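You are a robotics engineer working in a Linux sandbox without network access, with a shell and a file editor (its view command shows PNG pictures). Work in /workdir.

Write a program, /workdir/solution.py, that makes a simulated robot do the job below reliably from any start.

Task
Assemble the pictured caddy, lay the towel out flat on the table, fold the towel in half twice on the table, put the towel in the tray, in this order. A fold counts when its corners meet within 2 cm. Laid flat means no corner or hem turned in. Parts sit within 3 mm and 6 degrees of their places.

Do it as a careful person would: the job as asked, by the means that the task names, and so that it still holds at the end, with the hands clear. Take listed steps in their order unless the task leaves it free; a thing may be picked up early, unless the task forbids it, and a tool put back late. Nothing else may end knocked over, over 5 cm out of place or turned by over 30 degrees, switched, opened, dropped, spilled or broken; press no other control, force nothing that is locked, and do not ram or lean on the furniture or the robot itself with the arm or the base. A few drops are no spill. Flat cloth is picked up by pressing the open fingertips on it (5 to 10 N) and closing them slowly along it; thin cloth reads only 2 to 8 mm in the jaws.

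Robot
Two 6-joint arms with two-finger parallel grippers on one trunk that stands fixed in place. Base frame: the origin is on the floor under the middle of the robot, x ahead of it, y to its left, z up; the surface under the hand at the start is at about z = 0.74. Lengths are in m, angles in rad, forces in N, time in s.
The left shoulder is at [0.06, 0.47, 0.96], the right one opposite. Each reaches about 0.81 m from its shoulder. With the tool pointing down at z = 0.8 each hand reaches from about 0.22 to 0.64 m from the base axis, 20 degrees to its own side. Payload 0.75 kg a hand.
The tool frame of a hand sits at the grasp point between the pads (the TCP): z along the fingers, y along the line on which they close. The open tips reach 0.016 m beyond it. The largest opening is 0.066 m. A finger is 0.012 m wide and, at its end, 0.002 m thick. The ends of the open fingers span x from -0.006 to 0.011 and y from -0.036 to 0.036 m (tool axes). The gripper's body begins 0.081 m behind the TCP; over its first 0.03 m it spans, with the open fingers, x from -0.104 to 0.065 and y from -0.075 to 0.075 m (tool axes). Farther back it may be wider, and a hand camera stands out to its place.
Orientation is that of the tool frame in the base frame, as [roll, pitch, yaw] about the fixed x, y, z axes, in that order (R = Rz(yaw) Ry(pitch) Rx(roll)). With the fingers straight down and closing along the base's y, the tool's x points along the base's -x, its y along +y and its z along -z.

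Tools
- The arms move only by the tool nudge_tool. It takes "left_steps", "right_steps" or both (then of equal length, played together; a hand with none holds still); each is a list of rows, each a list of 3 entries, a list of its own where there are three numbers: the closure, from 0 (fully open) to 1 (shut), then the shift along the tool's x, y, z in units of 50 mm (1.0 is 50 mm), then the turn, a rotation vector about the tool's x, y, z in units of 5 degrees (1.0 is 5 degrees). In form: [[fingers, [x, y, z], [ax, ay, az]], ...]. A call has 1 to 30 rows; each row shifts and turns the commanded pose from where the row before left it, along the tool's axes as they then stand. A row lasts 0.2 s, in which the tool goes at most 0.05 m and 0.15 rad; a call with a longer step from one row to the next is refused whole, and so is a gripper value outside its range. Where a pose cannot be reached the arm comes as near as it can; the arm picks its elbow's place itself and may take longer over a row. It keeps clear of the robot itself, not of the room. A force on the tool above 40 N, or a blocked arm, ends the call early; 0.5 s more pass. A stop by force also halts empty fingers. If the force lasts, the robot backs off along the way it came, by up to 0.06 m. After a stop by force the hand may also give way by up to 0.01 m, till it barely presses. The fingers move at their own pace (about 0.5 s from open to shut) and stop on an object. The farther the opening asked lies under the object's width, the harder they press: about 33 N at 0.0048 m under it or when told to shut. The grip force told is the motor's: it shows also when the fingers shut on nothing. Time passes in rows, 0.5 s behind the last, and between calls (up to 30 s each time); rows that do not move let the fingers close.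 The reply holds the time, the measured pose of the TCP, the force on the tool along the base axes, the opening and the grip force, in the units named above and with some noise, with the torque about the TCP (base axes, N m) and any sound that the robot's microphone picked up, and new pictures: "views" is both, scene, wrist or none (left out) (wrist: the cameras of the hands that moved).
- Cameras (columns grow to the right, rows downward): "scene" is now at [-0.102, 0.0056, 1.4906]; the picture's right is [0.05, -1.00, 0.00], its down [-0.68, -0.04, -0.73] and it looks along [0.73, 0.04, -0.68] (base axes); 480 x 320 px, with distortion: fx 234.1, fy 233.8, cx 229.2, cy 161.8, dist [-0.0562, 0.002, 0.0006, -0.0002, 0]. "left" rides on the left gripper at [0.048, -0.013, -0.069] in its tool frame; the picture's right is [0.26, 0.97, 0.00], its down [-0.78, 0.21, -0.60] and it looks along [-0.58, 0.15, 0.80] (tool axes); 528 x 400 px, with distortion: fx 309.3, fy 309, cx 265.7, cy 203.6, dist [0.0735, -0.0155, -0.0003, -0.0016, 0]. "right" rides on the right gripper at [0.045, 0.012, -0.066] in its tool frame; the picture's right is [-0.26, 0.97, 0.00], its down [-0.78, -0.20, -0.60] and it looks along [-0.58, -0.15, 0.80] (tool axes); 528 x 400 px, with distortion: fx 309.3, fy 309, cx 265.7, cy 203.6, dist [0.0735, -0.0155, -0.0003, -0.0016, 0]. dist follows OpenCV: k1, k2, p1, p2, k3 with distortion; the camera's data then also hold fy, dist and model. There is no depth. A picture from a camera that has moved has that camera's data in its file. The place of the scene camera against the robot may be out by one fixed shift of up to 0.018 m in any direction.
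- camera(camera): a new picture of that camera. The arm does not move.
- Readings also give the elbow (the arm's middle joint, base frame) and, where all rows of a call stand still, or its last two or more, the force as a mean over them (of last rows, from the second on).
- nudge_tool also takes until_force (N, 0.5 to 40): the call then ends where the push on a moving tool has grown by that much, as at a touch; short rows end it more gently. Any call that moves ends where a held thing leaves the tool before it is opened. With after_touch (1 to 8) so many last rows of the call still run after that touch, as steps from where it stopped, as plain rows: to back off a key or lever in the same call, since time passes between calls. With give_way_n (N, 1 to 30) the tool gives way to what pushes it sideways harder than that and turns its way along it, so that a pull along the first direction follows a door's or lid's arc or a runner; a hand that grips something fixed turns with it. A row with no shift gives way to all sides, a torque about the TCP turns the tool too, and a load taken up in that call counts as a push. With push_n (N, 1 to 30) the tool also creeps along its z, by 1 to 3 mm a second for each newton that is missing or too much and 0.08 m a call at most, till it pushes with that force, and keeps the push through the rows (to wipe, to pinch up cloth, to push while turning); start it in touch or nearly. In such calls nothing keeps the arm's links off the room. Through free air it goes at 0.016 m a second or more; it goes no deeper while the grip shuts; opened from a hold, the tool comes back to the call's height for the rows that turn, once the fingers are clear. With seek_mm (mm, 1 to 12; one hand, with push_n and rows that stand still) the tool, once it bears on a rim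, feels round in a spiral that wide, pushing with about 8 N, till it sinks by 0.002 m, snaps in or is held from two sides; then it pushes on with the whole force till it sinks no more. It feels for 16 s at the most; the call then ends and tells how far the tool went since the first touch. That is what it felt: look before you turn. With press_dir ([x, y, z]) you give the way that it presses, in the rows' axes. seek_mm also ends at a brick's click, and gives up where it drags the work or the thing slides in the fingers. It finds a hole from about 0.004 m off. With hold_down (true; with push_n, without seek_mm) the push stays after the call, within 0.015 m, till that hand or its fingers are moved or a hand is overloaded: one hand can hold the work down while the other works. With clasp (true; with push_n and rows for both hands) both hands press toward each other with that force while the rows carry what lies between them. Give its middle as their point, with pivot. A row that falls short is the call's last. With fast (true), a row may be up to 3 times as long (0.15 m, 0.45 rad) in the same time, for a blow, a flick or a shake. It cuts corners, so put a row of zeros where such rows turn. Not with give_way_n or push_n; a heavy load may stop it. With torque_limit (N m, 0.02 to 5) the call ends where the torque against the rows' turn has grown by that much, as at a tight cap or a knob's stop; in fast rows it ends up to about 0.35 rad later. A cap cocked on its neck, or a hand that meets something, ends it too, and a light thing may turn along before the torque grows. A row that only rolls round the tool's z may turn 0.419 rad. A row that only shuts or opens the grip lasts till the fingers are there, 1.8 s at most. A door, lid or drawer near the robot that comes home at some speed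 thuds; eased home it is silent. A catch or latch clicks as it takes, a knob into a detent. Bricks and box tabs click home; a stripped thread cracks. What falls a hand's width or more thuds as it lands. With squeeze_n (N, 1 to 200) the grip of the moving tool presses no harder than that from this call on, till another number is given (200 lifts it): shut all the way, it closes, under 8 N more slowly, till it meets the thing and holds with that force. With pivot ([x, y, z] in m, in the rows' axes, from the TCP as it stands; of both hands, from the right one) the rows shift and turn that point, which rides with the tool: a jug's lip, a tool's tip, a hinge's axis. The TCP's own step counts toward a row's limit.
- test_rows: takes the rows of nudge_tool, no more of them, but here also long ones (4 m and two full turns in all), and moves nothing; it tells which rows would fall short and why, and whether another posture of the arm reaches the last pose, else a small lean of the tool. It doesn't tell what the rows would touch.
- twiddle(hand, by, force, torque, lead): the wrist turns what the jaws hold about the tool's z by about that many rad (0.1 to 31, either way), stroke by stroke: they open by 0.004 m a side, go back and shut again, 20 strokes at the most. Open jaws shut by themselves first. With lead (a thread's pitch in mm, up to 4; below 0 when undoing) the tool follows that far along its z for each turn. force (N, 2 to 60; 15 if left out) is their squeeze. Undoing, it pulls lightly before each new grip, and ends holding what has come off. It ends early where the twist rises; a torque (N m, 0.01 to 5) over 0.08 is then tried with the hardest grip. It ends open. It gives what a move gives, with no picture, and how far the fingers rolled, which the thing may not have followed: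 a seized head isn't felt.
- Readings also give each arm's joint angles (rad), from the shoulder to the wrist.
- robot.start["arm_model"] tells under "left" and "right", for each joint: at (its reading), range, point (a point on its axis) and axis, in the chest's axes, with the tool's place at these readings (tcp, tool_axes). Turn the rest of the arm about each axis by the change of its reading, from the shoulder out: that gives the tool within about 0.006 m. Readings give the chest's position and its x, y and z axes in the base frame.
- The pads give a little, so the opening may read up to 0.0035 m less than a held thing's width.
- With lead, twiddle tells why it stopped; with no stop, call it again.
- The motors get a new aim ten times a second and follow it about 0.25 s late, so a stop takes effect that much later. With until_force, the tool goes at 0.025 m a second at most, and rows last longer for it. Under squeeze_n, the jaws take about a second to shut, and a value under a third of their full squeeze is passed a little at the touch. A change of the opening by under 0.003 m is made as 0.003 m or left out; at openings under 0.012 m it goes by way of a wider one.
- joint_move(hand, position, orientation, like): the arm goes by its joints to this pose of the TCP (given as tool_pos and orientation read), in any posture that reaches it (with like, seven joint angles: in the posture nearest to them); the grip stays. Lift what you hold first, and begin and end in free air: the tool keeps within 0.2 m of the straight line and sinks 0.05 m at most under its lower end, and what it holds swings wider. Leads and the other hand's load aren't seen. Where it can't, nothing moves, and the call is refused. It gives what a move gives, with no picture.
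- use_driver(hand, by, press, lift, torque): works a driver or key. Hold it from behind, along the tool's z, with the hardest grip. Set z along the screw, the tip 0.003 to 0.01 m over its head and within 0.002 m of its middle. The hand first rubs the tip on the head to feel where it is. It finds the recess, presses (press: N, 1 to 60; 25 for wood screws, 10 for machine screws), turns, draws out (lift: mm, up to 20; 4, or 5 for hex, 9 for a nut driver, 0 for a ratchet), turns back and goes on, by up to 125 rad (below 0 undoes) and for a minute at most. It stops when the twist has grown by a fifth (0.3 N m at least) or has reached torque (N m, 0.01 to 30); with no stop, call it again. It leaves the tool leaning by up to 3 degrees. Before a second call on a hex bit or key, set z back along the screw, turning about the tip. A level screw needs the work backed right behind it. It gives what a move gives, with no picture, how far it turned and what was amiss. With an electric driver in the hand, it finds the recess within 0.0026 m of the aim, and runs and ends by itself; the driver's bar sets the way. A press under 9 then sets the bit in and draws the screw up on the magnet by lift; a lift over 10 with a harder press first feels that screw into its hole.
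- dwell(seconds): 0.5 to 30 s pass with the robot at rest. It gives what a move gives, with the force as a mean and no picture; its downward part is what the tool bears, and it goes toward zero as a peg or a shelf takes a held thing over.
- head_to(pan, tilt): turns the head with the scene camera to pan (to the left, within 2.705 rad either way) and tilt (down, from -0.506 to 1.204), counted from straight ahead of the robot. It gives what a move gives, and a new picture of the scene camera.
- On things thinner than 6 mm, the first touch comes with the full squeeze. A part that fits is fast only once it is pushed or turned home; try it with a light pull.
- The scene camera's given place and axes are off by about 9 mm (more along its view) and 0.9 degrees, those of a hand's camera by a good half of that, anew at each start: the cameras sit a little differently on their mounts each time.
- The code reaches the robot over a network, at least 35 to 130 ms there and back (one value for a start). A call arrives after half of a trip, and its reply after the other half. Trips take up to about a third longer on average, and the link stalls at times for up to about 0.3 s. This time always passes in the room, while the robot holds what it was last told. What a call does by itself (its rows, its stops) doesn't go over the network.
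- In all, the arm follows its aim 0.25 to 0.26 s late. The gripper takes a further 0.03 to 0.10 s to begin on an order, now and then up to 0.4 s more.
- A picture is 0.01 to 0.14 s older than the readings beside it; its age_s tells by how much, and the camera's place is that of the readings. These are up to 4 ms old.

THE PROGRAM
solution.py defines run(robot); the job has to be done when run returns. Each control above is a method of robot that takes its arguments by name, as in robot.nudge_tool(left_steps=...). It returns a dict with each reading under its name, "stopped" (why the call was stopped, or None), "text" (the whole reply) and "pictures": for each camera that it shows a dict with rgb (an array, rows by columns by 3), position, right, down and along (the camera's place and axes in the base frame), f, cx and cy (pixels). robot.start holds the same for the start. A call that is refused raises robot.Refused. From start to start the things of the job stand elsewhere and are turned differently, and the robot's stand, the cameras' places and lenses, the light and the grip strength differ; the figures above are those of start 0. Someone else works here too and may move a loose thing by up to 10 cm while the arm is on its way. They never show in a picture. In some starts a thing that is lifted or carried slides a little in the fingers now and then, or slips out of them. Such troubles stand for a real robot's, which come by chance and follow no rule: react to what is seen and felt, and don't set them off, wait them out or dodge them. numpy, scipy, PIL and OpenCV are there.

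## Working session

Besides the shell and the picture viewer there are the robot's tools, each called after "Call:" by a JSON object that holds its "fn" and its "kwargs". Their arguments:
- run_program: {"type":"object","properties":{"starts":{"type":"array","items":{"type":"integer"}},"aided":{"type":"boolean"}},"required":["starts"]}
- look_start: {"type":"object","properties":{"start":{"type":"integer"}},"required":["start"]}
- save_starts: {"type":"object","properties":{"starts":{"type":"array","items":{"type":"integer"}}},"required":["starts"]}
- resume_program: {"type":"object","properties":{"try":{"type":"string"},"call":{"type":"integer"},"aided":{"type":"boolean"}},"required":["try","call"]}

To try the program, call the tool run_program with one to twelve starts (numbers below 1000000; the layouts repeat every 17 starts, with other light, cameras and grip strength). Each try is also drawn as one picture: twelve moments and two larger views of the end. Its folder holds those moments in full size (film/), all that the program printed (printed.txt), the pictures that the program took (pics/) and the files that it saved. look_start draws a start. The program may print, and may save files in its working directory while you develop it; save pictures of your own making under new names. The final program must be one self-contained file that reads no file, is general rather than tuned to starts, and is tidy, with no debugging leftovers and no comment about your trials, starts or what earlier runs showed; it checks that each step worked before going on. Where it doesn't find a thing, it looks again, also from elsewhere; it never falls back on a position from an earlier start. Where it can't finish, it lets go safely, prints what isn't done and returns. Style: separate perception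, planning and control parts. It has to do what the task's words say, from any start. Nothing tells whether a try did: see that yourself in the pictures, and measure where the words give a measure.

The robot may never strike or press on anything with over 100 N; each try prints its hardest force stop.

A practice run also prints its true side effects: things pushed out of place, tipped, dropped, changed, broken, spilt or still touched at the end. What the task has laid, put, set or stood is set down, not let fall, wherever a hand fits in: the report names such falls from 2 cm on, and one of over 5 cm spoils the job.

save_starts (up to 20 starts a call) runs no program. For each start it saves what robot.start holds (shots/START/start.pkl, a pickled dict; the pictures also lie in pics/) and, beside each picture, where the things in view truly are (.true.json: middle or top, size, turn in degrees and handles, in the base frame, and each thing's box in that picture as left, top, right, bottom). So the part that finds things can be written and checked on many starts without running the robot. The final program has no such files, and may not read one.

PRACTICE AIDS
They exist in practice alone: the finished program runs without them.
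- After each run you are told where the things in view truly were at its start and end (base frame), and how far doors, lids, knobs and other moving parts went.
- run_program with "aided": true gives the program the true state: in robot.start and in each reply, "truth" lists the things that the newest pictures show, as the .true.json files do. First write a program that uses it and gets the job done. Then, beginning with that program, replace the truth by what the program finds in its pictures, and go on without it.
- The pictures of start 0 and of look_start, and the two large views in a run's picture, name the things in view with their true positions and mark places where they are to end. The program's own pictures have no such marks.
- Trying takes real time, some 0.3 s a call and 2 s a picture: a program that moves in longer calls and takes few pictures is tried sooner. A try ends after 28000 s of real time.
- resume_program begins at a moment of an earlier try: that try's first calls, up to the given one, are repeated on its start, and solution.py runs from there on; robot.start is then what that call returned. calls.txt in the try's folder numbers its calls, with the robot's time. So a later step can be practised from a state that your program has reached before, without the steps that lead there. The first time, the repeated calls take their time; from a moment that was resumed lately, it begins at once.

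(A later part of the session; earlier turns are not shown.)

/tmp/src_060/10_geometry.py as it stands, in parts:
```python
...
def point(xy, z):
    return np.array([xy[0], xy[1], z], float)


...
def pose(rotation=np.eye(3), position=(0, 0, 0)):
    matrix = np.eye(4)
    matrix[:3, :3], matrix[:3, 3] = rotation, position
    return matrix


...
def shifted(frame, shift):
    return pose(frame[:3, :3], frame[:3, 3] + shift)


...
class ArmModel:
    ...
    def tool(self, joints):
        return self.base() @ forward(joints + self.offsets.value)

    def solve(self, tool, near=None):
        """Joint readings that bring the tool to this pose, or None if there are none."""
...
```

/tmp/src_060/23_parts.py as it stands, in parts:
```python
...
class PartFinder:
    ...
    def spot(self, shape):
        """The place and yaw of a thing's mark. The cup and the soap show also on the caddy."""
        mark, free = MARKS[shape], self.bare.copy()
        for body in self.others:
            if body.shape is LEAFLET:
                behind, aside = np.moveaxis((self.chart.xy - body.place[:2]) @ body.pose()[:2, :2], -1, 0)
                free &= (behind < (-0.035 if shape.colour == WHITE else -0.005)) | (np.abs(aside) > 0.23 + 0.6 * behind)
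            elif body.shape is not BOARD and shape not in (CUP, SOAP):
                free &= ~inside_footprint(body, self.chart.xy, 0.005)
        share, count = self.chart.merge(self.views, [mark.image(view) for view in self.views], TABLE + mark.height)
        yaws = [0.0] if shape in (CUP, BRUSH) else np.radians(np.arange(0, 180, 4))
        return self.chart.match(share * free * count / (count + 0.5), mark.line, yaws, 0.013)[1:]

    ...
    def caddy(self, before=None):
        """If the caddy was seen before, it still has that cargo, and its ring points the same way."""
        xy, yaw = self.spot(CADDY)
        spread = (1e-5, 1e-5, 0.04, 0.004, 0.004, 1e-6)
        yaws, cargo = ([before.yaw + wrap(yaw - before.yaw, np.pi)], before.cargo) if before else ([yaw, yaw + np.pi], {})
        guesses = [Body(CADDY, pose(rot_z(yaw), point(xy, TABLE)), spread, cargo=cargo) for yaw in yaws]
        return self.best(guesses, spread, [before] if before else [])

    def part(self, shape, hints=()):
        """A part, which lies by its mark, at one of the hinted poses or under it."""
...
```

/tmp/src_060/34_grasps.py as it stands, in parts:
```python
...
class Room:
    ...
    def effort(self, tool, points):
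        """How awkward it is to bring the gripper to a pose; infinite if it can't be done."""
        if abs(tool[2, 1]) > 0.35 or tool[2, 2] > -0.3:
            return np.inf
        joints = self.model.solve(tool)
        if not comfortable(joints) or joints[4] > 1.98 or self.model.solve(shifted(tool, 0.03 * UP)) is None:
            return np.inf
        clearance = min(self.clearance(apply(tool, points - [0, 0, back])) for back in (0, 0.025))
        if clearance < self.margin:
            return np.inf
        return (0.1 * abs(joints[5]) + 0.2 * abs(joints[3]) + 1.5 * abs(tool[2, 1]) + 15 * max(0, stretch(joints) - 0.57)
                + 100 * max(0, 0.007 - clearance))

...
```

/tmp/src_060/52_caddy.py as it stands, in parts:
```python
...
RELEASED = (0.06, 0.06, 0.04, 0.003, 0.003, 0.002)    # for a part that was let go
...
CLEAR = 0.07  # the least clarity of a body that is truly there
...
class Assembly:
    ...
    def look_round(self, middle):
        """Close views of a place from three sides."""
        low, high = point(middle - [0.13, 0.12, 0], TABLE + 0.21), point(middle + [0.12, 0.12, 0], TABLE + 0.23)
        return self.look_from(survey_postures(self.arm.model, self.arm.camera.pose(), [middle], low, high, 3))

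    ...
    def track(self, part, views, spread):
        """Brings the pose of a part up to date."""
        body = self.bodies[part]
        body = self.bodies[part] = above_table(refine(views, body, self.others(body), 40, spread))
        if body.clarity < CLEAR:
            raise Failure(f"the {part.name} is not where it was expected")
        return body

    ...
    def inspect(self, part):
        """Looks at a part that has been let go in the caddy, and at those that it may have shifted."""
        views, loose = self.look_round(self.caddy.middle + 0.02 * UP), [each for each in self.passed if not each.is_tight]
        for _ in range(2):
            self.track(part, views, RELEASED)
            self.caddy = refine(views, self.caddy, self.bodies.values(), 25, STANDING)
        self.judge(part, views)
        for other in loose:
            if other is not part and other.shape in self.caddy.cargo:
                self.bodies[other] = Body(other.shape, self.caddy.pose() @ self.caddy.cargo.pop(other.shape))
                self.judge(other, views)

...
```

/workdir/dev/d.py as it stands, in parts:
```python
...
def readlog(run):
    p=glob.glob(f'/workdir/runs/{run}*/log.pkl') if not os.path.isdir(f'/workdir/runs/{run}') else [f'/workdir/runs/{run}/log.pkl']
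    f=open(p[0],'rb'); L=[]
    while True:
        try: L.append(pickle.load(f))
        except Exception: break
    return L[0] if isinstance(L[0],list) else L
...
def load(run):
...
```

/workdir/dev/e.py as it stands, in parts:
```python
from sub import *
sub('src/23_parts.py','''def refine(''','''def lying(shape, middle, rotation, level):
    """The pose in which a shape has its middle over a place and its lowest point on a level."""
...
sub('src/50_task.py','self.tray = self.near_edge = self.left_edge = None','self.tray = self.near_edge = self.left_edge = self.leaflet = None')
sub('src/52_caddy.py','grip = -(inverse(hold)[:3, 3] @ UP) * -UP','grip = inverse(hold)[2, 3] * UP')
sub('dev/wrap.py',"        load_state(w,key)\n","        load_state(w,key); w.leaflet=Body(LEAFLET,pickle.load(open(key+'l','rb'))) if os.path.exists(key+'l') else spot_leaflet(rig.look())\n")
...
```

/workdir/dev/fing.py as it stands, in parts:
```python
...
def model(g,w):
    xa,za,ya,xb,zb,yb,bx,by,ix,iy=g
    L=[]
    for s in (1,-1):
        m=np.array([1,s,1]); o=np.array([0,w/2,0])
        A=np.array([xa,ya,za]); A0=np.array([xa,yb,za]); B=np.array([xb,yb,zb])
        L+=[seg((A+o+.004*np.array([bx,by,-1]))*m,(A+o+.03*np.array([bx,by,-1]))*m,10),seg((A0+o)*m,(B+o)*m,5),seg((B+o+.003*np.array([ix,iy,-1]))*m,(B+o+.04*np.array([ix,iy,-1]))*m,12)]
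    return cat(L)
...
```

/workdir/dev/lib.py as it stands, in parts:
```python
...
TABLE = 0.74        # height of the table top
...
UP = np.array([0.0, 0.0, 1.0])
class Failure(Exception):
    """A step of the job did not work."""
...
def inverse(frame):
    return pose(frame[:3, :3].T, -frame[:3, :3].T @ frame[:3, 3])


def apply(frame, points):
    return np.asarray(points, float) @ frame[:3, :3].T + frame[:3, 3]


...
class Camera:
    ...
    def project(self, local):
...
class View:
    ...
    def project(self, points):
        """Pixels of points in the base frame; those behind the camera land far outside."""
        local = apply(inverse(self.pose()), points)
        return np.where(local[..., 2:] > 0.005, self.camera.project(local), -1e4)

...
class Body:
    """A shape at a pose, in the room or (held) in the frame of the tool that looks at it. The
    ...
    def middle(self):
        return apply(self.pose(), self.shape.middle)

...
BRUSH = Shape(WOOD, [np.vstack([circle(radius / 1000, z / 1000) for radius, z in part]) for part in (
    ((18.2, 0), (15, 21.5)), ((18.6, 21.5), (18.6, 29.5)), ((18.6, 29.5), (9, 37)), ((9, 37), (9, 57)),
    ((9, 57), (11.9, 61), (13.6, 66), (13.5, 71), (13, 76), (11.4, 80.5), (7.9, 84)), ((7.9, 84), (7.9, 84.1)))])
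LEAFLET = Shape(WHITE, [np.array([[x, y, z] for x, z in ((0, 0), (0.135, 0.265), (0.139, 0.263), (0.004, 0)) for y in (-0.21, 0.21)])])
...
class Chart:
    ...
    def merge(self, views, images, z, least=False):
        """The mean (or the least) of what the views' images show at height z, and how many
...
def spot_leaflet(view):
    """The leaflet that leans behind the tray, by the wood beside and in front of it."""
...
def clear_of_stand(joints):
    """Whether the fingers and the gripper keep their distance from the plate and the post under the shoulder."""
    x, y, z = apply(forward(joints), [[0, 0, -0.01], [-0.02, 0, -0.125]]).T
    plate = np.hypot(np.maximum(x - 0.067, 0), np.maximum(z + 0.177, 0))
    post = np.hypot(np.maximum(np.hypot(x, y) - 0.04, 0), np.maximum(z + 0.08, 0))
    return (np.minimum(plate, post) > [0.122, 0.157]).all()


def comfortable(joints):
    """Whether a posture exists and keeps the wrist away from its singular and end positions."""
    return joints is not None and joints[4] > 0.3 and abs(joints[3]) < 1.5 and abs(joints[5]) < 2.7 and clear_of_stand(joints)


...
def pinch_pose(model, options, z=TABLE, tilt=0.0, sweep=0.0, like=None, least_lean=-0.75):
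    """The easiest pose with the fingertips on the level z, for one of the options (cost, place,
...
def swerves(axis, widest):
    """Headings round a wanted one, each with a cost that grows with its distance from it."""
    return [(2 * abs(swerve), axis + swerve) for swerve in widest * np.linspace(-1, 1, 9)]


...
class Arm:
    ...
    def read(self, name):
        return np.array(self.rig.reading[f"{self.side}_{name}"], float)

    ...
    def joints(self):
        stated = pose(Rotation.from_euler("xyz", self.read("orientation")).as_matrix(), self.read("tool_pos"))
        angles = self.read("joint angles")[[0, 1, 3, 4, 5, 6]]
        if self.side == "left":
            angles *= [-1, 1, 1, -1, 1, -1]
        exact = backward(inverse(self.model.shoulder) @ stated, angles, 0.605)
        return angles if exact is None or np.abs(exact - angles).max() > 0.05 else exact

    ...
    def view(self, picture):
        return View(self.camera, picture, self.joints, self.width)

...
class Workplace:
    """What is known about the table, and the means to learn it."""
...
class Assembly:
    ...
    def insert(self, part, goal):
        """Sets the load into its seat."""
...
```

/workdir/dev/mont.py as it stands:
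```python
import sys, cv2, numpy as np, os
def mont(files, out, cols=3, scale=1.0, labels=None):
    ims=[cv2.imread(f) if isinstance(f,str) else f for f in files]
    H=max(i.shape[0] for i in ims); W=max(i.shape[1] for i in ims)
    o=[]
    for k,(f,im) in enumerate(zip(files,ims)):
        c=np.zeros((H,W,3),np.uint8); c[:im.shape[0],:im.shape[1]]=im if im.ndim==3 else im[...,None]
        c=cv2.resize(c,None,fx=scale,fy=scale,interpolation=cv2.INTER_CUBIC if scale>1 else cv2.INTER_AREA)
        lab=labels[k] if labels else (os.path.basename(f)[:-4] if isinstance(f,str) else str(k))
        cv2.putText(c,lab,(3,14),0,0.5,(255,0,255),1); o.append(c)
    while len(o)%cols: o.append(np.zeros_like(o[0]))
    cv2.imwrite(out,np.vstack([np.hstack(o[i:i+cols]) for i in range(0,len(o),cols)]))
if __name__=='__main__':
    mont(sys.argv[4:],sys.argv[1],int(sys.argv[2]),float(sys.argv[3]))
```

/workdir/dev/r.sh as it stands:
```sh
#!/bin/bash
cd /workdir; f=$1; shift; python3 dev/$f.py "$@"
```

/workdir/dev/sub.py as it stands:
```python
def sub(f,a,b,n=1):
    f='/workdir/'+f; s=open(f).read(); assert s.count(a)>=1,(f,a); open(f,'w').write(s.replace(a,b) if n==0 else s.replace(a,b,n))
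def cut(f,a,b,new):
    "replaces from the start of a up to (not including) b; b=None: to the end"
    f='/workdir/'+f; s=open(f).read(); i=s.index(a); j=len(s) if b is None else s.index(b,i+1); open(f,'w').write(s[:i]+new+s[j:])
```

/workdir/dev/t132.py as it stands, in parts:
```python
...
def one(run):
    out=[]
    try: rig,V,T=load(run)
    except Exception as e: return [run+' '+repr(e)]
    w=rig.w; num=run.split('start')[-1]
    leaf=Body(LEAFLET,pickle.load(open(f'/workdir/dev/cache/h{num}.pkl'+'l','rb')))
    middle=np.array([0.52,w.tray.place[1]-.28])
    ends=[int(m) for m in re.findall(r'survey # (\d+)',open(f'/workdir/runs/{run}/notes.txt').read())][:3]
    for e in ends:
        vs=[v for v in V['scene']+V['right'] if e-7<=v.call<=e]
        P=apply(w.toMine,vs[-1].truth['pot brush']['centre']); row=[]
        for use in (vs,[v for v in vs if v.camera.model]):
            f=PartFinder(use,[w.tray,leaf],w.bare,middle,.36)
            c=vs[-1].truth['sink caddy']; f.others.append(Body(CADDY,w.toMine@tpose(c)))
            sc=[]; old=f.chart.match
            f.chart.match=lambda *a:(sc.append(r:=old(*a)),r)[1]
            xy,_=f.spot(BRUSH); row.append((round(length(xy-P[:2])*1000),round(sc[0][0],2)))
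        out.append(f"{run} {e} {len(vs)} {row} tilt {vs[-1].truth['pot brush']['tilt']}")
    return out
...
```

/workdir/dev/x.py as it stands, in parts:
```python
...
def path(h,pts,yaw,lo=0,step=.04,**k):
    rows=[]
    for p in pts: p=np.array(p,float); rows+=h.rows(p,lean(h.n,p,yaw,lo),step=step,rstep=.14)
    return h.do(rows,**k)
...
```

View /workdir/view/a.png

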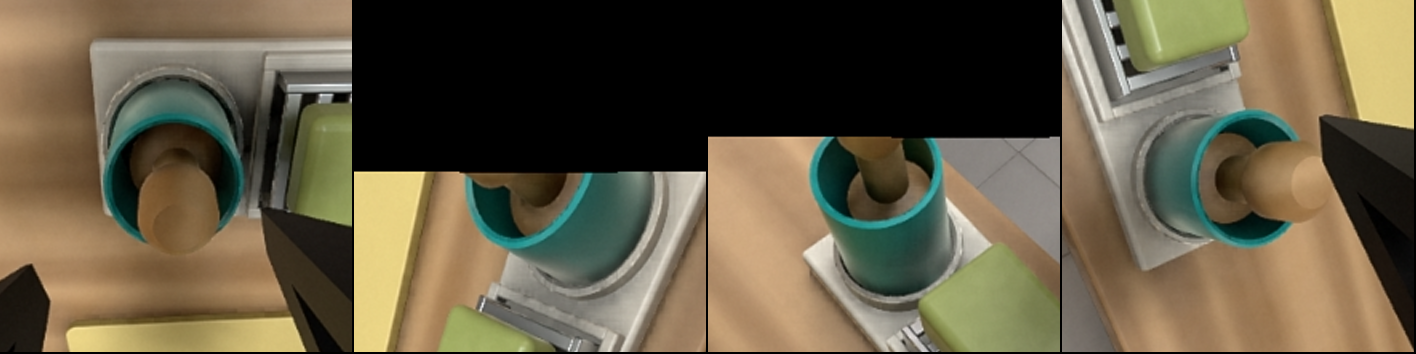

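```bash
cd /workdir && python3 - <<'E'
import sys; sys.path.insert(0,'dev')
from sub import *
sub('dev/t132.py',"leaf=Body(LEAFLET,pickle.load(open(f'/workdir/dev/cache/h{num}.pkl'+'l','rb')))","leaf=Body(LEAFLET,pickle.load(open(k,'rb'))) if os.path.exists(k:=f'/workdir/dev/cache/h{num}.pkll') else spot_leaflet(V['scene'][2])")
E
sh dev/r.sh t132
```

```text
052_start11 13 7 [(41, 0.35), (41, 0.38)] tilt 96
052_start12 13 7 [(31, 0.48), (31, 0.47)] tilt 97
052_start13 13 7 [(33, 0.38), (33, 0.43)] tilt 96
052_start14 13 7 [(7, 0.45), (7, 0.47)] tilt 0
052_start14 88 7 [(351, 0.23), (441, 0.11)] tilt 0
052_start14 116 7 [(412, 0.23), (524, 0.13)] tilt 0
052_start17 13 7 [(33, 0.42), (33, 0.46)] tilt 96
052_start19 13 7 [(23, 0.44), (23, 0.44)] tilt 63
052_start19 87 7 [(368, 0.26), (23, 0.15)] tilt 96
052_start19 101 7 [(368, 0.27), (44, 0.15)] tilt 96
052_start20 13 7 [(324, 0.27), (9, 0.3)] tilt 0
052_start20 79 7 [(325, 0.28), (9, 0.27)] tilt 0
052_start20 93 7 [(347, 0.29), (9, 0.3)] tilt 0
052_start21 13 7 [(32, 0.59), (32, 0.6)] tilt 96
052_start21 79 7 [(32, 0.57), (32, 0.63)] tilt 96
052_start21 95 7 [(29, 0.42), (35, 0.48)] tilt 96
052_start27 13 7 [(4, 0.29), (4, 0.29)] tilt 0
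052_start5 14 7 [(8, 0.31), (11, 0.32)] tilt 0
052_start7 13 7 [(7, 0.31), (7, 0.33)] tilt 0
052_start9 13 7 [(31, 0.53), (31, 0.58)] tilt 96
052_start9 67 7 [(31, 0.54), (31, 0.6)] tilt 96
```

```bash
cd /workdir && cp -r src dev/src_w11 && python3 - <<'E'
import sys; sys.path.insert(0,'dev')
from sub import *
# caddy
sub('src/23_parts.py','''        share, count = self.chart.merge(self.views, [mark.image(view) for view in self.views], TABLE + mark.height)
''','''        views = [view for view in self.views if view.camera.model or shape is not BRUSH]
        share, count = self.chart.merge(views, [mark.image(view) for view in views], TABLE + mark.height)
''')
sub('src/23_parts.py','''The cup and the soap show also on the caddy."""''','''The cup and the soap show also on the caddy. Only the
        hands' cameras tell the brush's bristles from the grain of the wood."""''')
sub('src/34_grasps.py','''        if not comfortable(joints) or joints[4] > 1.98 or self.model.solve(shifted(tool, 0.03 * UP)) is None:
            return np.inf
''','''        approaches = shifted(tool, 0.03 * UP), tool @ pose(position=(0, 0, -0.038))
        if not comfortable(joints) or joints[4] > 1.98 or any(self.model.solve(each) is None for each in approaches):
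            return np.inf
''')
sub('src/52_caddy.py','''        low, high = point(middle - [0.13, 0.12, 0], TABLE + 0.21), point(middle + [0.12, 0.12, 0], TABLE + 0.23)
''','''        level = max(middle[2] + 0.18, TABLE + 0.21)
        low, high = point(middle - [0.13, 0.12, 0], level), point(middle + [0.12, 0.12, 0], level + 0.02)
''')
sub('src/52_caddy.py','''        views, loose = self.look_round(self.caddy.middle + 0.02 * UP), [each for each in self.passed if not each.is_tight]
        for _ in range(2):
            self.track(part, views, RELEASED)
''','''        middle = self.caddy.middle + 0.02 * UP
        views = self.look_round(middle + 0.7 * (self.bodies[part].middle - middle) * (part.shape is BRUSH))
        loose = [each for each in self.passed if not each.is_tight]
        for _ in range(2):
            self.track(part, views, RELEASED)
''')
sub('src/52_caddy.py','''        if body.clarity < CLEAR:
            raise Failure(f"the {part.name} is not where it was expected")''','''        if body.clarity < CLEAR * (0.7 if spread is RELEASED else 1):
            raise Failure(f"the {part.name} is not where it was expected")''')
E
cat > dev/t134.py <<'E'
from d import *
run=sys.argv[1]; rig,V,T=load(run); w=rig.w; L=readlog(run)
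m=rig.right.model
for i,(n,k,r) in enumerate(L):
    pass
place=Workplace(rig); place.tray,place.near_edge,place.left_edge=w.tray,w.near_edge,w.left_edge
for x in (.27,.29,.31,.34):
  for y in (-.1,0,.05,.1,.15):
    try: tool=pinch_pose(m,[(c,np.array([x,y]),a) for c,a in swerves(0,.6)],TABLE,.1,.02,like=np.pi/2,least_lean=.55)
    except Failure: print(x,y,'none'); continue
    row=[]
    for back in (.12,.09,.06):
        q=m.solve(tool@pose(position=(back/3,0,-back))); row.append('ok' if comfortable(q) else 'None' if q is None else ('stand' if not clear_of_stand(q) else str(q.round(2))))
    print(x,y,row,m.solve(tool).round(2))
E
python3 dev/build.py; sh dev/r.sh t134 062_start0; grep -n "def solve" -A22 src/*.py | head -60; grep -n "def backward" -B2 -A32 src/10_geometry.py
```

```text
0.27 -0.1 ['ok', 'ok', 'ok'] [ 0.84  0.52  2.13  1.38  0.39 -2.27]
0.27 0 ['ok', 'ok', 'ok'] [ 0.99  0.67  1.78  1.02  0.39 -1.74]
0.27 0.05 ['ok', 'ok', 'ok'] [ 1.08  0.75  1.62  0.76  0.33 -1.28]
0.27 0.1 ['ok', 'ok', 'ok'] [ 1.16  0.85  1.4   0.37  0.34 -0.7 ]
0.27 0.15 ['ok', 'ok', 'ok'] [ 1.19  0.99  1.1   0.24  0.49 -0.54]
0.29 -0.1 ['ok', 'ok', 'ok'] [ 0.83  0.52  2.12  1.46  0.33 -2.23]
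0.29 0 ['ok', 'ok', 'ok'] [ 0.99  0.67  1.78  0.99  0.32 -1.6 ]
0.29 0.05 ['ok', 'ok', 'ok'] [ 1.04  0.77  1.57  0.75  0.37 -1.29]
0.29 0.1 ['ok', 'ok', 'ok'] [ 1.12  0.87  1.35  0.39  0.38 -0.75]
0.29 0.15 ['ok', 'ok', 'ok'] [ 1.16  1.02  1.04  0.26  0.53 -0.58]
0.31 -0.1 ['ok', 'ok', 'ok'] [ 0.79  0.55  2.07  1.35  0.35 -2.16]
0.31 0 ['ok', 'ok', 'ok'] [ 0.92  0.72  1.68  0.93  0.47 -1.7 ]
0.31 0.05 ['ok', 'ok', 'ok'] [ 1.04  0.78  1.55  0.61  0.31 -1.04]
0.31 0.1 ['ok', 'ok', 'ok'] [ 1.09  0.9   1.3   0.41  0.41 -0.79]
0.31 0.15 ['ok', 'ok', 'ok'] [ 1.13  1.05  0.97  0.28  0.57 -0.62]
0.34 -0.1 ['ok', 'ok', 'ok'] [ 0.73  0.58  1.98  1.22  0.4  -2.06]
0.34 0 ['ok', 'ok', 'ok'] [ 0.93  0.72  1.68  0.84  0.31 -1.37]
0.34 0.05 ['ok', 'ok', 'ok'] [ 0.99  0.82  1.47  0.6   0.37 -1.07]
0.34 0.1 ['ok', 'ok', 'ok'] [ 1.04  0.94  1.21  0.43  0.47 -0.84]
0.34 0.15 ['ok', 'ok', 'ok'] [ 1.08  1.11  0.85  0.3   0.64 -0.67]
src/10_geometry.py:162:    def solve(self, tool, near=None):
src/10_geometry.py-163-        """Joint readings that bring the tool to this pose, or None if there are none."""
src/10_geometry.py-164-        offsets = self.offsets.value
src/10_geometry.py-165-        joints = backward(inverse(self.base()) @ tool, None if near is None else near + offsets)
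src/10_geometry.py-166-        if joints is None:
src/10_geometry.py-167-            return None
src/10_geometry.py-168-        joints = joints - offsets
src/10_geometry.py-169-        usable = ((joints > JOINT_LOW) & (joints < JOINT_HIGH)).all()
src/10_geometry.py-170-        return joints if usable and length(links(joints)[1][1]) < FULL_STRETCH else None
109-
110-
111:def backward(tool, near=None, stretch=FULL_STRETCH):
112-    """Joint angles for a tool pose seen from the shoulder, or None if it is too far."""
113-    wrist = tool[:3, 3] - WRIST_TO_TCP * tool[:3, 2]
114-    span, upper = length(wrist), length(UPPER_ARM)
115-    if not 0.12 < span < stretch:
116-        return None
117-    waist, slope = bearing(wrist), np.arccos(wrist[2] / span)
118-    shoulder = (slope - np.arccos((upper**2 + span**2 - FOREARM**2) / (2 * upper * span))
119-                - np.arctan2(UPPER_ARM[0], UPPER_ARM[2]))
120-    fore = slope + np.arccos((FOREARM**2 + span**2 - upper**2) / (2 * FOREARM * span))
121-    m = (rot_z(waist) @ rot_y(fore)).T @ tool[:3, :3]
122-    joints = np.array([waist, shoulder, fore - shoulder, np.arctan2(m[1, 2], m[0, 2]),
123-                       np.arccos(np.clip(m[2, 2], -1, 1)), np.arctan2(m[2, 1], -m[2, 0])])
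124-    if near is None:
125-        return joints
126-    flipped = joints * [1, 1, 1, 1, -1, 1] + [0, 0, 0, np.pi, 0, np.pi]
127-    return near + min((wrap(q - near) for q in (joints, flipped)), key=length)
128-
129-
130-def joint_axes(joints):
131-    """Each joint's axis and a point on it, seen from the shoulder."""
132-    (upper, fore, tool), (elbow, wrist, _) = links(joints)
133-    axes = [UP, upper[:, 1], upper[:, 1], fore[:, 2], (fore @ rot_z(joints[3]))[:, 1], tool[:, 2]]
134-    return np.array(axes), np.array([np.zeros(3), np.zeros(3), elbow, wrist, wrist, wrist])
135-
136-
137-class Unknown:
138-    """Some numbers that are estimated from pictures, expected within `spread` of zero."""
139-
140-    def __init__(self, *spread):
141-        self.spread = np.array(spread, float)
142-        self.value = np.zeros(len(spread))
143-
```

```bash
cd /workdir && grep -hE 'pinch #.* r \[(32|40), -6' runs/062_start*/notes.txt | cut -c1-170; cat > dev/t135.py <<'E'
from d import *
import re
for run in sorted(glob.glob('/workdir/runs/062_start*')):
    if not os.path.isdir(run): continue
    run=os.path.basename(run); ms=re.findall(r'pinch # (\d+) r \[(32|40), -6\] at \[(-?\d+), (-?\d+)\]',open(f'/workdir/runs/{run}/notes.txt').read())
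    if not ms: continue
    rig,V,T=load(run)
    for n,o,x,y in ms:
        P=np.array([int(x),int(y),742])/1000
        vs=[v for v in V['right'] if v.call<int(n)-3]; v=vs[-1]
        print(run,n,o,v.call,(apply(inverse(v.tool()),P)*1000).round(),v.project(np.array([P,P+[0,-.03,0],P+[-.02,-.03,0]])).round().tolist())
E
sh dev/r.sh t135
```

```text
  pinch # 228 r [32, -6] at [300, 132] ax 178 lean 32 w 0.0019 c 0 [-15, -42, 22] []
  pinch # 244 r [32, -6] at [289, 100] ax 173 lean 32 w 0.0018 c 0 [-4, -14, 16] [[-12, -26, -10]]
  pinch # 256 r [32, -6] at [288, 111] ax 173 lean 32 w 0.0019 c 0 [-14, -38, 4] [[-16, -35, -13]]
  pinch # 292 r [32, -6] at [285, 132] ax 173 lean 32 w 0.0019 c 1 [-25, -45, -12] [[-24, -46, 11]]
  pinch # 126 r [32, -6] at [335, 68] ax -178 lean 32 w 0.0014 c 0 [1, -21, -2] [[-3, -18, 22]]
  pinch # 138 r [32, -6] at [330, 74] ax 179 lean 32 w 0.0018 c 0 [-9, -22, -2] [[-7, -13, 34]]
  pinch # 149 r [32, -6] at [322, 70] ax 158 lean 32 w 0.0018 c 0 [-8, -19, -5] [[-14, -18, 16]]
  pinch # 179 r [32, -6] at [334, 40] ax -174 lean 32 w 0.0018 c 0 [-8, -20, -3] [[-5, -10, 33]]
  pinch # 191 r [32, -6] at [319, 41] ax -180 lean 32 w 0.0018 c 0 [-19, -13, -7] [[-2, -21, 20]]
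  pinch # 202 r [32, -6] at [318, 40] ax 179 lean 32 w 0.0018 c 0 [-13, -23, -8] [[-3, -18, 22]]
  pinch # 127 r [32, -6] at [326, 47] ax -178 lean 32 w 0.002 c 0 [-2, -15, 8] [[-4, -22, 22]]
  pinch # 193 r [40, -6] at [366, 131] ax 120 lean 35 w 0.0027 c 0 [-46, 119, -2] []
  pinch # 459 r [32, -6] at [328, 64] ax 179 lean 32 w 0.0018 c 3 [-1, -25, 20] [[-20, -26, -2]]
  pinch # 281 r [32, -6] at [329, 56] ax -178 lean 32 w 0.0024 c 3 [3, -17, -3] [[1, -14, 17]]
  pinch # 360 r [40, -6] at [379, 116] ax 119 lean 32 w 0.0038 c 1 [-68, 114, -7] []
  pinch # 125 r [32, -6] at [310, 104] ax 178 lean 32 w 0.0027 c 1 [-5, -20, 10] [[1, -32, 14]]
  pinch # 193 r [40, -6] at [338, 144] ax 119 lean 35 w 0.0035 c 2 [-61, 115, -10] []
  pinch # 209 r [40, -6] at [339, 133] ax 113 lean 35 w 0.0041 c 1 [-50, 105, -7] []
  pinch # 406 r [32, -6] at [307, 92] ax -175 lean 32 w 0.0019 c 2 [-7, -21, -4] [[-9, -22, -13]]
  pinch # 419 r [32, -6] at [306, 98] ax -176 lean 32 w 0.0019 c 3 [-14, -26, -3] [[-10, -33, 9]]
  pinch # 431 r [32, -6] at [304, 94] ax -177 lean 32 w 0.0019 c 3 [-9, -22, 2] [[-5, -30, 14]]
  pinch # 176 r [32, -6] at [309, 120] ax 177 lean 32 w 0.0024 c 1 [-1, -19, 11] [[1, -23, 7]]
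  pinch # 245 r [40, -6] at [345, 146] ax 129 lean 32 w 0.0021 c 1 [-47, 140, -4] []
  pinch # 278 r [32, -6] at [307, 84] ax -176 lean 32 w 0.002 c 2 [-2, -10, 22] [[-2, -21, 20]]
062_start0 228 32 218 [ 9. 34. 76.] [[332.0, 67.0], [312.0, 15.0], [366.0, -11.0]]
062_start0 244 32 235 [-11.   8. 118.] [[283.0, 94.0], [272.0, 56.0], [309.0, 48.0]]
062_start0 256 32 249 [17.  8. 59.] [[274.0, 74.0], [247.0, 11.0], [305.0, -11.0]]
062_start0 292 32 282 [ 8. 35. 78.] [[334.0, 66.0], [315.0, 15.0], [368.0, -10.0]]
062_start10 126 32 119 [-36.   4. 134.] [[282.0, 126.0], [274.0, 96.0], [307.0, 90.0]]
062_start10 138 32 132 [-46.   6. 136.] [[287.0, 137.0], [281.0, 110.0], [314.0, 104.0]]
062_start10 149 32 143 [-40.   8. 130.] [[288.0, 132.0], [279.0, 103.0], [313.0, 96.0]]
062_start10 179 32 169 [-38.   3. 132.] [[281.0, 130.0], [277.0, 100.0], [311.0, 96.0]]
062_start10 191 32 185 [-44.  14. 133.] [[297.0, 134.0], [297.0, 105.0], [330.0, 101.0]]
062_start10 202 32 196 [-41.   1. 132.] [[279.0, 134.0], [270.0, 106.0], [303.0, 100.0]]
062_start16 127 32 117 [-41.  -1. 140.] [[281.0, 135.0], [274.0, 109.0], [305.0, 104.0]]
062_start16 193 40 185 [-35.   2. 140.] [[283.0, 127.0], [244.0, 126.0], [251.0, 105.0]]
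062_start16 459 32 449 [-36.  -4. 139.] [[275.0, 130.0], [265.0, 103.0], [296.0, 98.0]]
062_start22 281 32 272 [-34.   1. 138.] [[284.0, 123.0], [278.0, 94.0], [312.0, 88.0]]
062_start22 360 40 350 [-32.  -2. 137.] [[279.0, 123.0], [237.0, 123.0], [244.0, 101.0]]
062_start26 125 32 117 [-29.  -1. 137.] [[276.0, 119.0], [266.0, 89.0], [299.0, 82.0]]
062_start26 193 40 183 [-35.   1. 140.] [[279.0, 125.0], [238.0, 126.0], [245.0, 105.0]]
062_start26 209 40 200 [-39.  -9. 131.] [[267.0, 139.0], [224.0, 140.0], [230.0, 120.0]]
062_start26 406 32 396 [-32.   4. 134.] [[283.0, 123.0], [280.0, 92.0], [314.0, 89.0]]
062_start26 419 32 413 [-42.  -0. 139.] [[281.0, 135.0], [277.0, 108.0], [309.0, 104.0]]
062_start26 431 32 425 [-35.   2. 132.] [[281.0, 130.0], [276.0, 99.0], [311.0, 95.0]]
062_start3 176 32 166 [-34.   2. 141.] [[289.0, 121.0], [281.0, 92.0], [313.0, 85.0]]
062_start3 245 40 235 [-30.  -0. 139.] [[285.0, 116.0], [247.0, 112.0], [259.0, 90.0]]
062_start8 278 32 271 [-28.  -1. 128.] [[268.0, 123.0], [263.0, 90.0], [299.0, 86.0]]
```

```bash
cd /workdir && grep -E 'pinch #.* l \[(32|40), -6' runs/062_start*/notes.txt | sed 's/runs.062_//; s/.notes.txt//' | cut -c1-150
```

```text
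start0:  pinch # 227 l [32, -6] at [302, 219] ax 178 lean 6 w 0.0027 c 0 [-19, -129, 21] []
start0:  pinch # 291 l [32, -6] at [293, 215] ax 173 lean 6 w 0.0018 c 1 [-29, -134, -12] []
start10:  pinch # 125 l [32, -6] at [332, 194] ax -178 lean 6 w 0.0024 c 1 [3, -145, 9] []
start10:  pinch # 178 l [32, -6] at [324, 164] ax -174 lean 10 w 0.0021 c 1 [10, -135, 23] []
start16:  pinch # 126 l [32, -6] at [322, 171] ax -178 lean 8 w 0.0022 c 0 [0, -137, 5] []
start16:  pinch # 192 l [40, -6] at [554, 172] ax 102 lean 13 w 0.0027 c 0 [-230, 71, -8] []
start16:  pinch # 458 l [32, -6] at [331, 186] ax 179 lean 6 w 0.0022 c 3 [-10, -148, 12] []
start22:  pinch # 280 l [32, -6] at [326, 180] ax -178 lean 6 w 0.0041 c 2 [7, -134, 15] []
start22:  pinch # 359 l [40, -6] at [561, 183] ax 110 lean 16 w 0.003 c 3 [-221, 57, 3] []
start26:  pinch # 124 l [32, -6] at [314, 230] ax 178 lean 6 w 0.0027 c 1 [-16, -143, 7] []
start26:  pinch # 192 l [40, -6] at [523, 181] ax 102 lean 6 w 0.0105 c 1 [-221, 83, 0] []
start26:  pinch # 405 l [32, -6] at [296, 221] ax -175 lean 8 w 0.0027 c 2 [1, -152, -4] []
start3:  pinch # 175 l [32, -6] at [314, 246] ax 177 lean 6 w 0.0028 c 1 [-5, -149, 8] []
start3:  pinch # 244 l [40, -6] at [529, 190] ax 103 lean 6 w 0.0028 c 0 [-227, 92, -4] []
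start3:  pinch # 259 l [40, -6] at [520, 194] ax 103 lean 6 w 0.0028 c 0 [-221, 86, -4] []
start8:  pinch # 277 l [32, -6] at [296, 209] ax -176 lean 10 w 0.0037 c 2 [-4, -135, 15] []
```

```bash
cd /workdir && cat dev/t121.py; sh dev/r.sh t121 062_start10 'r \[32,' 2>&1 | head -70
```

```text
# poses before and after the sweep of two-layer pinches
from d import *
import re,glob
for run in [d.split('/')[-1] for r in sys.argv[1].split(',') for d in sorted(glob.glob(f'/workdir/runs/{r}' if '_' in r else f'/workdir/runs/{r}_*'))]:
    ns=[(int(m[1]),m[2],m[3],m[4]) for l in open(f'/workdir/runs/{run}/notes.txt') if (m:=re.search(r'pinch # (\d+) (.).* w (\S+) (.*)',l)) and re.search(sys.argv[2],l)]
    if not ns: continue
    rig,V,T=load(run); L=readlog(run)
    for n,side,w,rest in ns:
        arm=rig.left if side=='l' else rig.right; s=arm.side
        js=[j for j in range(n-12,n) if L[j][0]=='nudge_tool' and s+'_steps' in L[j][1]]
        k=max(j for j in js if L[j][2][s+'_grip_width']>.025); out=[]
        for j in [k]+[j for j in js if j>k][:1]:
            rig.reading.update(L[j][2]); T=arm.tool; wd=arm.width; sg=np.sign(T[2,1])
            z=[apply(T,FINGER_ENDS+[0,q*wd/2,0])[:,2].min()-TABLE for q in (-sg,sg)]
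            x=[apply(T,FINGER_ENDS+[0,q*wd/2,0]).mean(0)[0] for q in (-sg,sg)]
            out.append(f'w {wd*1e3:4.1f} tilt {abs(T[2,1]):.3f} z {z[0]*1e3:4.1f} {z[1]*1e3:4.1f} x {x[0]*1e3:.0f} {x[1]*1e3:.0f} F {np.round(L[j][2].get(s+"_mean force",[0,0,0])).astype(int).tolist()}'+(' STOP' if L[j][2]['stopped'] else ''))
        print(run.split('start')[1],n,side,w,' | '.join(out).replace(', ',','))
10 126 r 0.0014 w 31.5 tilt 0.094 z -1.7  1.3 x 320 351 F [3,4,11] | w  1.8 tilt 0.198 z -0.5 -0.2 x 349 351 F [0,0,0]
10 138 r 0.0018 w 31.5 tilt 0.097 z -1.7  1.3 x 315 346 F [-1,-2,10] | w  1.8 tilt 0.198 z  0.0  0.4 x 344 345 F [0,0,0]
10 149 r 0.0018 w 31.1 tilt 0.102 z -1.8  1.4 x 308 337 F [3,6,11] | w  1.8 tilt 0.333 z -0.1  0.5 x 335 336 F [0,0,0]
10 179 r 0.0018 w 31.5 tilt 0.089 z -1.6  1.2 x 319 351 F [-1,-2,13] | w  1.8 tilt 0.194 z  0.0  0.4 x 348 350 F [0,0,0]
10 191 r 0.0018 w 32.2 tilt 0.093 z -1.6  1.4 x 303 335 F [4,4,11] | w  4.6 tilt 0.128 z  0.5  1.1 x 332 336 F [0,0,0]
10 202 r 0.0018 w 31.8 tilt 0.096 z -1.7  1.4 x 302 334 F [0,-2,12] | w  2.8 tilt 0.111 z  2.4  2.7 x 332 335 F [0,0,0]
```

```bash
cd /workdir && for s in 0 3 8 10 16 22 26; do echo == $s; grep -B3 -E '^(DONE|TRAY #|END|FLAT)' runs/062_start$s/notes.txt | grep -E 'sheet \[|^DONE|^TRAY #|^END|^FLAT' | cut -c1-175; done; grep -h 'sheet \[4[4-9]., 3' runs/062_start{1,2,4,6,15}/notes.txt | cut -c1-150 | uniq | head -50
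```

```text
== 0
FLAT # 181 t 465 {} 0.99
  sheet [484, 168, 475, 171] yaw 2 flaw 10 blunt [7, 4, 4, 5] ang [84, 92, 102, 94] area 0.52
DONE fold_sheet # 201 t 508 {'10': [3, 3], '32': [6, 7]} 0.51
  sheet [168, 466, 171, 447] yaw 1 flaw 20 blunt [4, 6, 6, 7] ang [94, 91, 92, 77] area 0.49
DONE turn_strip # 216 t 561 {'10': [0, 2], '32': [7, 7]} 0.49
  sheet [163, 470, 172, 462] yaw -5 flaw 8 blunt [3, 6, 5, 9] ang [101, 84, 96, 72] area 0.5
DONE fold_strip # 268 t 642 {'10': [16, 16], '32': [10, 10]} 0.5
  sheet [162, 474, 172, 463] yaw -7 flaw 8 blunt [1, 5, 6, 9] ang [107, 87, 93, 74] area 0.51
DONE fold_strip # 280 t 668 {'10': [15, 15], '32': [10, 10]} 0.5
  sheet [164, 483, 170, 471] yaw -5 flaw 22 blunt [5, 8, 5, 10] ang [90, 94, 98, 70] area 0.51
DONE fold_strip # 307 t 715 {'10': [18, 18], '32': [11, 11]} 0.5
== 3
FLAT # 127 t 303 {} 0.99
  sheet [480, 168, 472, 157] yaw 3 flaw 10 blunt [4, 4, 5, 5] ang [78, 92, 89, 91] area 0.51
DONE fold_sheet # 150 t 349 {'10': [4, 11], '32': [8, 10]} 0.51
  sheet [168, 468, 167, 430] yaw 5 flaw 26 blunt [4, 5, 5, 7] ang [90, 84, 95, 69] area 0.47
DONE turn_strip # 165 t 422 {'10': [5, 9], '32': [9, 10]} 0.47
  sheet [173, 235, 171, 242] yaw -1 flaw 5 blunt [6, 4, 4, 6] ang [86, 85, 96, 86] area 0.26
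DONE fold_strip # 189 t 470 {'10': [5, 6], '20': [5, 6], '21': [3, 3], '30': [11, 15], '31': [6, 9], '32': [8, 10]} 0.26
  sheet [166, 239, 170, 214] yaw 13 flaw 10 blunt [5, 4, 5, 4] ang [98, 90, 94, 82] area 0.25
DONE turn_packet # 225 t 578 {'10': [10, 10], '20': [5, 6], '21': [6, 6], '30': [13, 13], '31': [3, 4], '32': [8, 8]} 0.24
TRAY # 268 t 658 {'10': [11, 12], '20': [13, 14], '21': [5, 5], '30': [14, 17], '31': [7, 8], '32': [2, 4]} 0.26
END # 278 t 678 {'10': [11, 11], '20': [11, 12], '21': [4, 5], '30': [13, 16], '31': [6, 7], '32': [2, 4]} 0.26
== 8
FLAT # 237 t 581 {} 0.96
  sheet [476, 175, 468, 170] yaw -1 flaw 6 blunt [1, 4, 5, 1] ang [93, 94, 93, 85] area 0.51
DONE fold_sheet # 255 t 624 {'10': [10, 10], '32': [3, 4]} 0.51
  sheet [167, 473, 170, 475] yaw 5 flaw 9 blunt [5, 5, 6, 6] ang [91, 111, 89, 91] area 0.51
DONE turn_strip # 270 t 687 {'10': [6, 6], '32': [6, 7]} 0.5
  sheet [172, 236, 213, 200] yaw 7 flaw 23 blunt [3, 3, 7, 4] ang [108, 94, 115, 94] area 0.28
DONE fold_strip # 296 t 750 {'10': [6, 6], '20': [34, 34], '21': [31, 31], '30': [52, 52], '31': [48, 48], '32': [19, 19]} 0.28
== 10
FLAT # 67 t 176 {} 0.98
  sheet [480, 156, 474, 161] yaw 1 flaw 17 blunt [6, 5, 7, 5] ang [82, 96, 82, 87] area 0.5
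DONE fold_sheet # 93 t 237 {'10': [6, 12], '32': [4, 11]} 0.5
  sheet [161, 451, 176, 480] yaw -3 flaw 16 blunt [6, 5, 6, 7] ang [102, 86, 94, 70] area 0.5
DONE turn_strip # 118 t 333 {'10': [6, 13], '32': [21, 22]} 0.48
  sheet [165, 470, 177, 461] yaw -3 flaw 10 blunt [5, 4, 3, 9] ang [101, 90, 106, 64] area 0.51
DONE fold_strip # 159 t 399 {'10': [9, 13], '32': [25, 26]} 0.49
  sheet [171, 464, 175, 459] yaw -2 flaw 9 blunt [5, 3, 5, 10] ang [103, 101, 100, 64] area 0.51
DONE fold_strip # 212 t 492 {'10': [11, 15], '32': [25, 26]} 0.5
  sheet [171, 466, 176, 456] yaw -1 flaw 14 blunt [4, 3, 3, 9] ang [104, 99, 102, 66] area 0.51
DONE fold_strip # 218 t 511 {'10': [11, 15], '32': [25, 26]} 0.5
== 16
FLAT # 73 t 177 {} 0.98
  sheet [483, 166, 472, 158] yaw 1 flaw 15 blunt [7, 2, 7, 8] ang [73, 99, 97, 90] area 0.5
DONE fold_sheet # 91 t 221 {'10': [9, 10], '32': [3, 4]} 0.5
  sheet [174, 476, 166, 479] yaw 2 flaw 8 blunt [6, 5, 6, 9] ang [98, 97, 94, 66] area 0.51
DONE turn_strip # 116 t 300 {'10': [8, 9], '32': [6, 6]} 0.5
  sheet [172, 239, 173, 242] yaw -1 flaw 7 blunt [6, 5, 6, 6] ang [85, 89, 96, 78] area 0.26
DONE fold_strip # 140 t 347 {'10': [9, 9], '20': [14, 16], '21': [10, 11], '30': [14, 15], '31': [14, 14], '32': [6, 6]} 0.27
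  sheet [171, 243, 169, 245] yaw 14 flaw 5 blunt [6, 5, 6, 6] ang [97, 91, 90, 80] area 0.27
DONE turn_packet # 175 t 453 {'10': [8, 8], '20': [14, 16], '21': [10, 11], '30': [15, 16], '31': [14, 14], '32': [6, 6]} 0.26
TRAY # 203 t 516 {'10': [35, 35], '20': [43, 43], '21': [14, 15], '30': [44, 45], '31': [11, 13], '32': [5, 5]} 0.27
END # 212 t 538 {'10': [34, 34], '20': [42, 43], '21': [14, 14], '30': [42, 43], '31': [10, 12], '32': [5, 5]} 0.27
FLAT # 393 t 987 {} 0.99
  sheet [488, 174, 476, 172] yaw 0 flaw 8 blunt [6, 7, 5, 3] ang [88, 83, 90, 94] area 0.52
DONE fold_sheet # 411 t 1034 {'10': [6, 11], '32': [21, 23]} 0.53
  sheet [169, 472, 169, 478] yaw -1 flaw 6 blunt [4, 3, 5, 8] ang [94, 95, 94, 77] area 0.52
DONE turn_strip # 448 t 1143 {'10': [2, 7], '32': [21, 22]} 0.51
== 22
FLAT # 228 t 565 {} 1.0
  sheet [484, 172, 480, 161] yaw 1 flaw 11 blunt [6, 3, 6, 4] ang [85, 102, 91, 99] area 0.52
DONE fold_sheet # 246 t 603 {'10': [6, 6], '32': [7, 7]} 0.52
  sheet [163, 452, 153, 439] yaw 5 flaw 28 blunt [5, 6, 4, 11] ang [94, 84, 102, 80] area 0.48
DONE turn_strip # 271 t 682 {'10': [6, 6], '32': [4, 4]} 0.48
  sheet [178, 245, 167, 239] yaw -3 flaw 6 blunt [5, 5, 4, 9] ang [97, 95, 103, 82] area 0.27
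DONE fold_strip # 294 t 727 {'10': [6, 6], '20': [6, 7], '21': [1, 5], '30': [25, 28], '31': [25, 28], '32': [23, 25]} 0.27
  sheet [182, 238, 172, 246] yaw 19 flaw 11 blunt [3, 5, 6, 5] ang [123, 91, 85, 85] area 0.27
DONE turn_packet # 340 t 863 {'10': [6, 6], '20': [4, 5], '21': [2, 3], '30': [20, 25], '31': [23, 27], '32': [21, 24]} 0.27
TRAY # 370 t 927 {'10': [17, 17], '20': [19, 19], '21': [4, 5], '30': [31, 35], '31': [23, 27], '32': [18, 22]} 0.26
END # 379 t 948 {'10': [18, 18], '20': [19, 20], '21': [4, 5], '30': [31, 34], '31': [22, 27], '32': [18, 21]} 0.26
== 26
FLAT # 81 t 198 {} 0.97
  sheet [472, 169, 462, 157] yaw 2 flaw 18 blunt [1, 5, 6, 7] ang [92, 89, 105, 95] area 0.5
DONE fold_sheet # 102 t 245 {'10': [14, 18], '32': [15, 15]} 0.49
  sheet [166, 471, 167, 466] yaw -2 flaw 8 blunt [5, 10, 4, 10] ang [102, 88, 105, 66] area 0.5
DONE turn_strip # 116 t 311 {'10': [11, 15], '32': [14, 14]} 0.49
  sheet [174, 242, 171, 236] yaw -5 flaw 8 blunt [5, 3, 5, 7] ang [92, 91, 99, 78] area 0.26
DONE fold_strip # 138 t 356 {'10': [13, 15], '20': [13, 16], '21': [17, 24], '30': [4, 10], '31': [14, 22], '32': [9, 9]} 0.26
  sheet [169, 242, 171, 254] yaw 15 flaw 9 blunt [5, 6, 5, 4] ang [109, 95, 97, 88] area 0.27
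DONE turn_packet # 173 t 460 {'10': [16, 17], '20': [11, 12], '21': [26, 28], '30': [2, 4], '31': [17, 20], '32': [10, 10]} 0.26
TRAY # 218 t 545 {'10': [9, 12], '20': [38, 38], '21': [41, 42], '30': [4, 5], '31': [6, 11], '32': [42, 42]} 0.28
END # 227 t 565 {'10': [8, 11], '20': [38, 38], '21': [41, 42], '30': [4, 4], '31': [6, 11], '32': [42, 42]} 0.28
FLAT # 346 t 860 {} 1.0
  sheet [482, 161, 471, 169] yaw 0 flaw 12 blunt [4, 4, 9, 4] ang [93, 94, 81, 95] area 0.51
DONE fold_sheet # 370 t 906 {'10': [6, 9], '32': [6, 7]} 0.5
  sheet [175, 471, 171, 476] yaw 5 flaw 8 blunt [5, 3, 5, 5] ang [99, 111, 103, 87] area 0.51
DONE turn_strip # 395 t 996 {'10': [6, 8], '32': [4, 5]} 0.51
  sheet [174, 189, 230, 207] yaw -2 flaw 29 blunt [1, 1, 4, 2] ang [100, 101, 91, 84] area 0.28
DONE fold_strip # 447 t 1096 {'10': [10, 11], '20': [74, 74], '21': [64, 64]} 0.3
  sheet [474, 327, 450, 273] yaw 3 flaw 30 blunt [4, 3, 5, 2] ang [91, 101, 91, 91] area 0.96
  sheet [470, 323, 447, 272] yaw 2 flaw 29 blunt [6, 2, 7, 2] ang [102, 102, 83, 96] area 0.96
  sheet [464, 326, 464, 287] yaw 0 flaw 24 blunt [6, 4, 7, 1] ang [92, 84, 102, 85] area 0.96
  sheet [471, 329, 476, 295] yaw 3 flaw 31 blunt [9, 5, 7, 4] ang [74, 89, 86, 93] area 1.01
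  sheet [461, 328, 453, 315] yaw 4 flaw 17 blunt [10, 5, 5, 8] ang [68, 94, 99, 117] area 0.99
  sheet [459, 331, 469, 333] yaw 3 flaw 12 blunt [8, 5, 5, 3] ang [75, 97, 95, 124] area 0.98
  sheet [457, 330, 468, 318] yaw 3 flaw 20 blunt [11, 4, 4, 3] ang [68, 97, 90, 133] area 0.95
  sheet [470, 311, 446, 317] yaw -4 flaw 19 blunt [4, 3, 3, 5] ang [91, 114, 113, 111] area 0.98
  sheet [466, 316, 473, 328] yaw -3 flaw 17 blunt [4, 4, 5, 5] ang [95, 115, 102, 99] area 1.0
  sheet [474, 315, 447, 336] yaw -6 flaw 21 blunt [5, 4, 5, 4] ang [88, 115, 102, 102] area 1.01
  sheet [473, 314, 449, 335] yaw -6 flaw 21 blunt [5, 4, 4, 4] ang [86, 116, 107, 99] area 1.01
  sheet [468, 318, 470, 341] yaw -3 flaw 15 blunt [6, 4, 4, 2] ang [89, 122, 101, 126] area 1.0
  sheet [476, 305, 477, 295] yaw 1 flaw 15 blunt [6, 6, 7, 3] ang [94, 87, 126, 88] area 0.91
  sheet [478, 300, 476, 311] yaw -3 flaw 26 blunt [5, 5, 7, 4] ang [82, 79, 122, 93] area 0.91
  sheet [449, 327, 423, 285] yaw 6 flaw 30 blunt [3, 7, 5, 2] ang [130, 84, 86, 95] area 0.92
```

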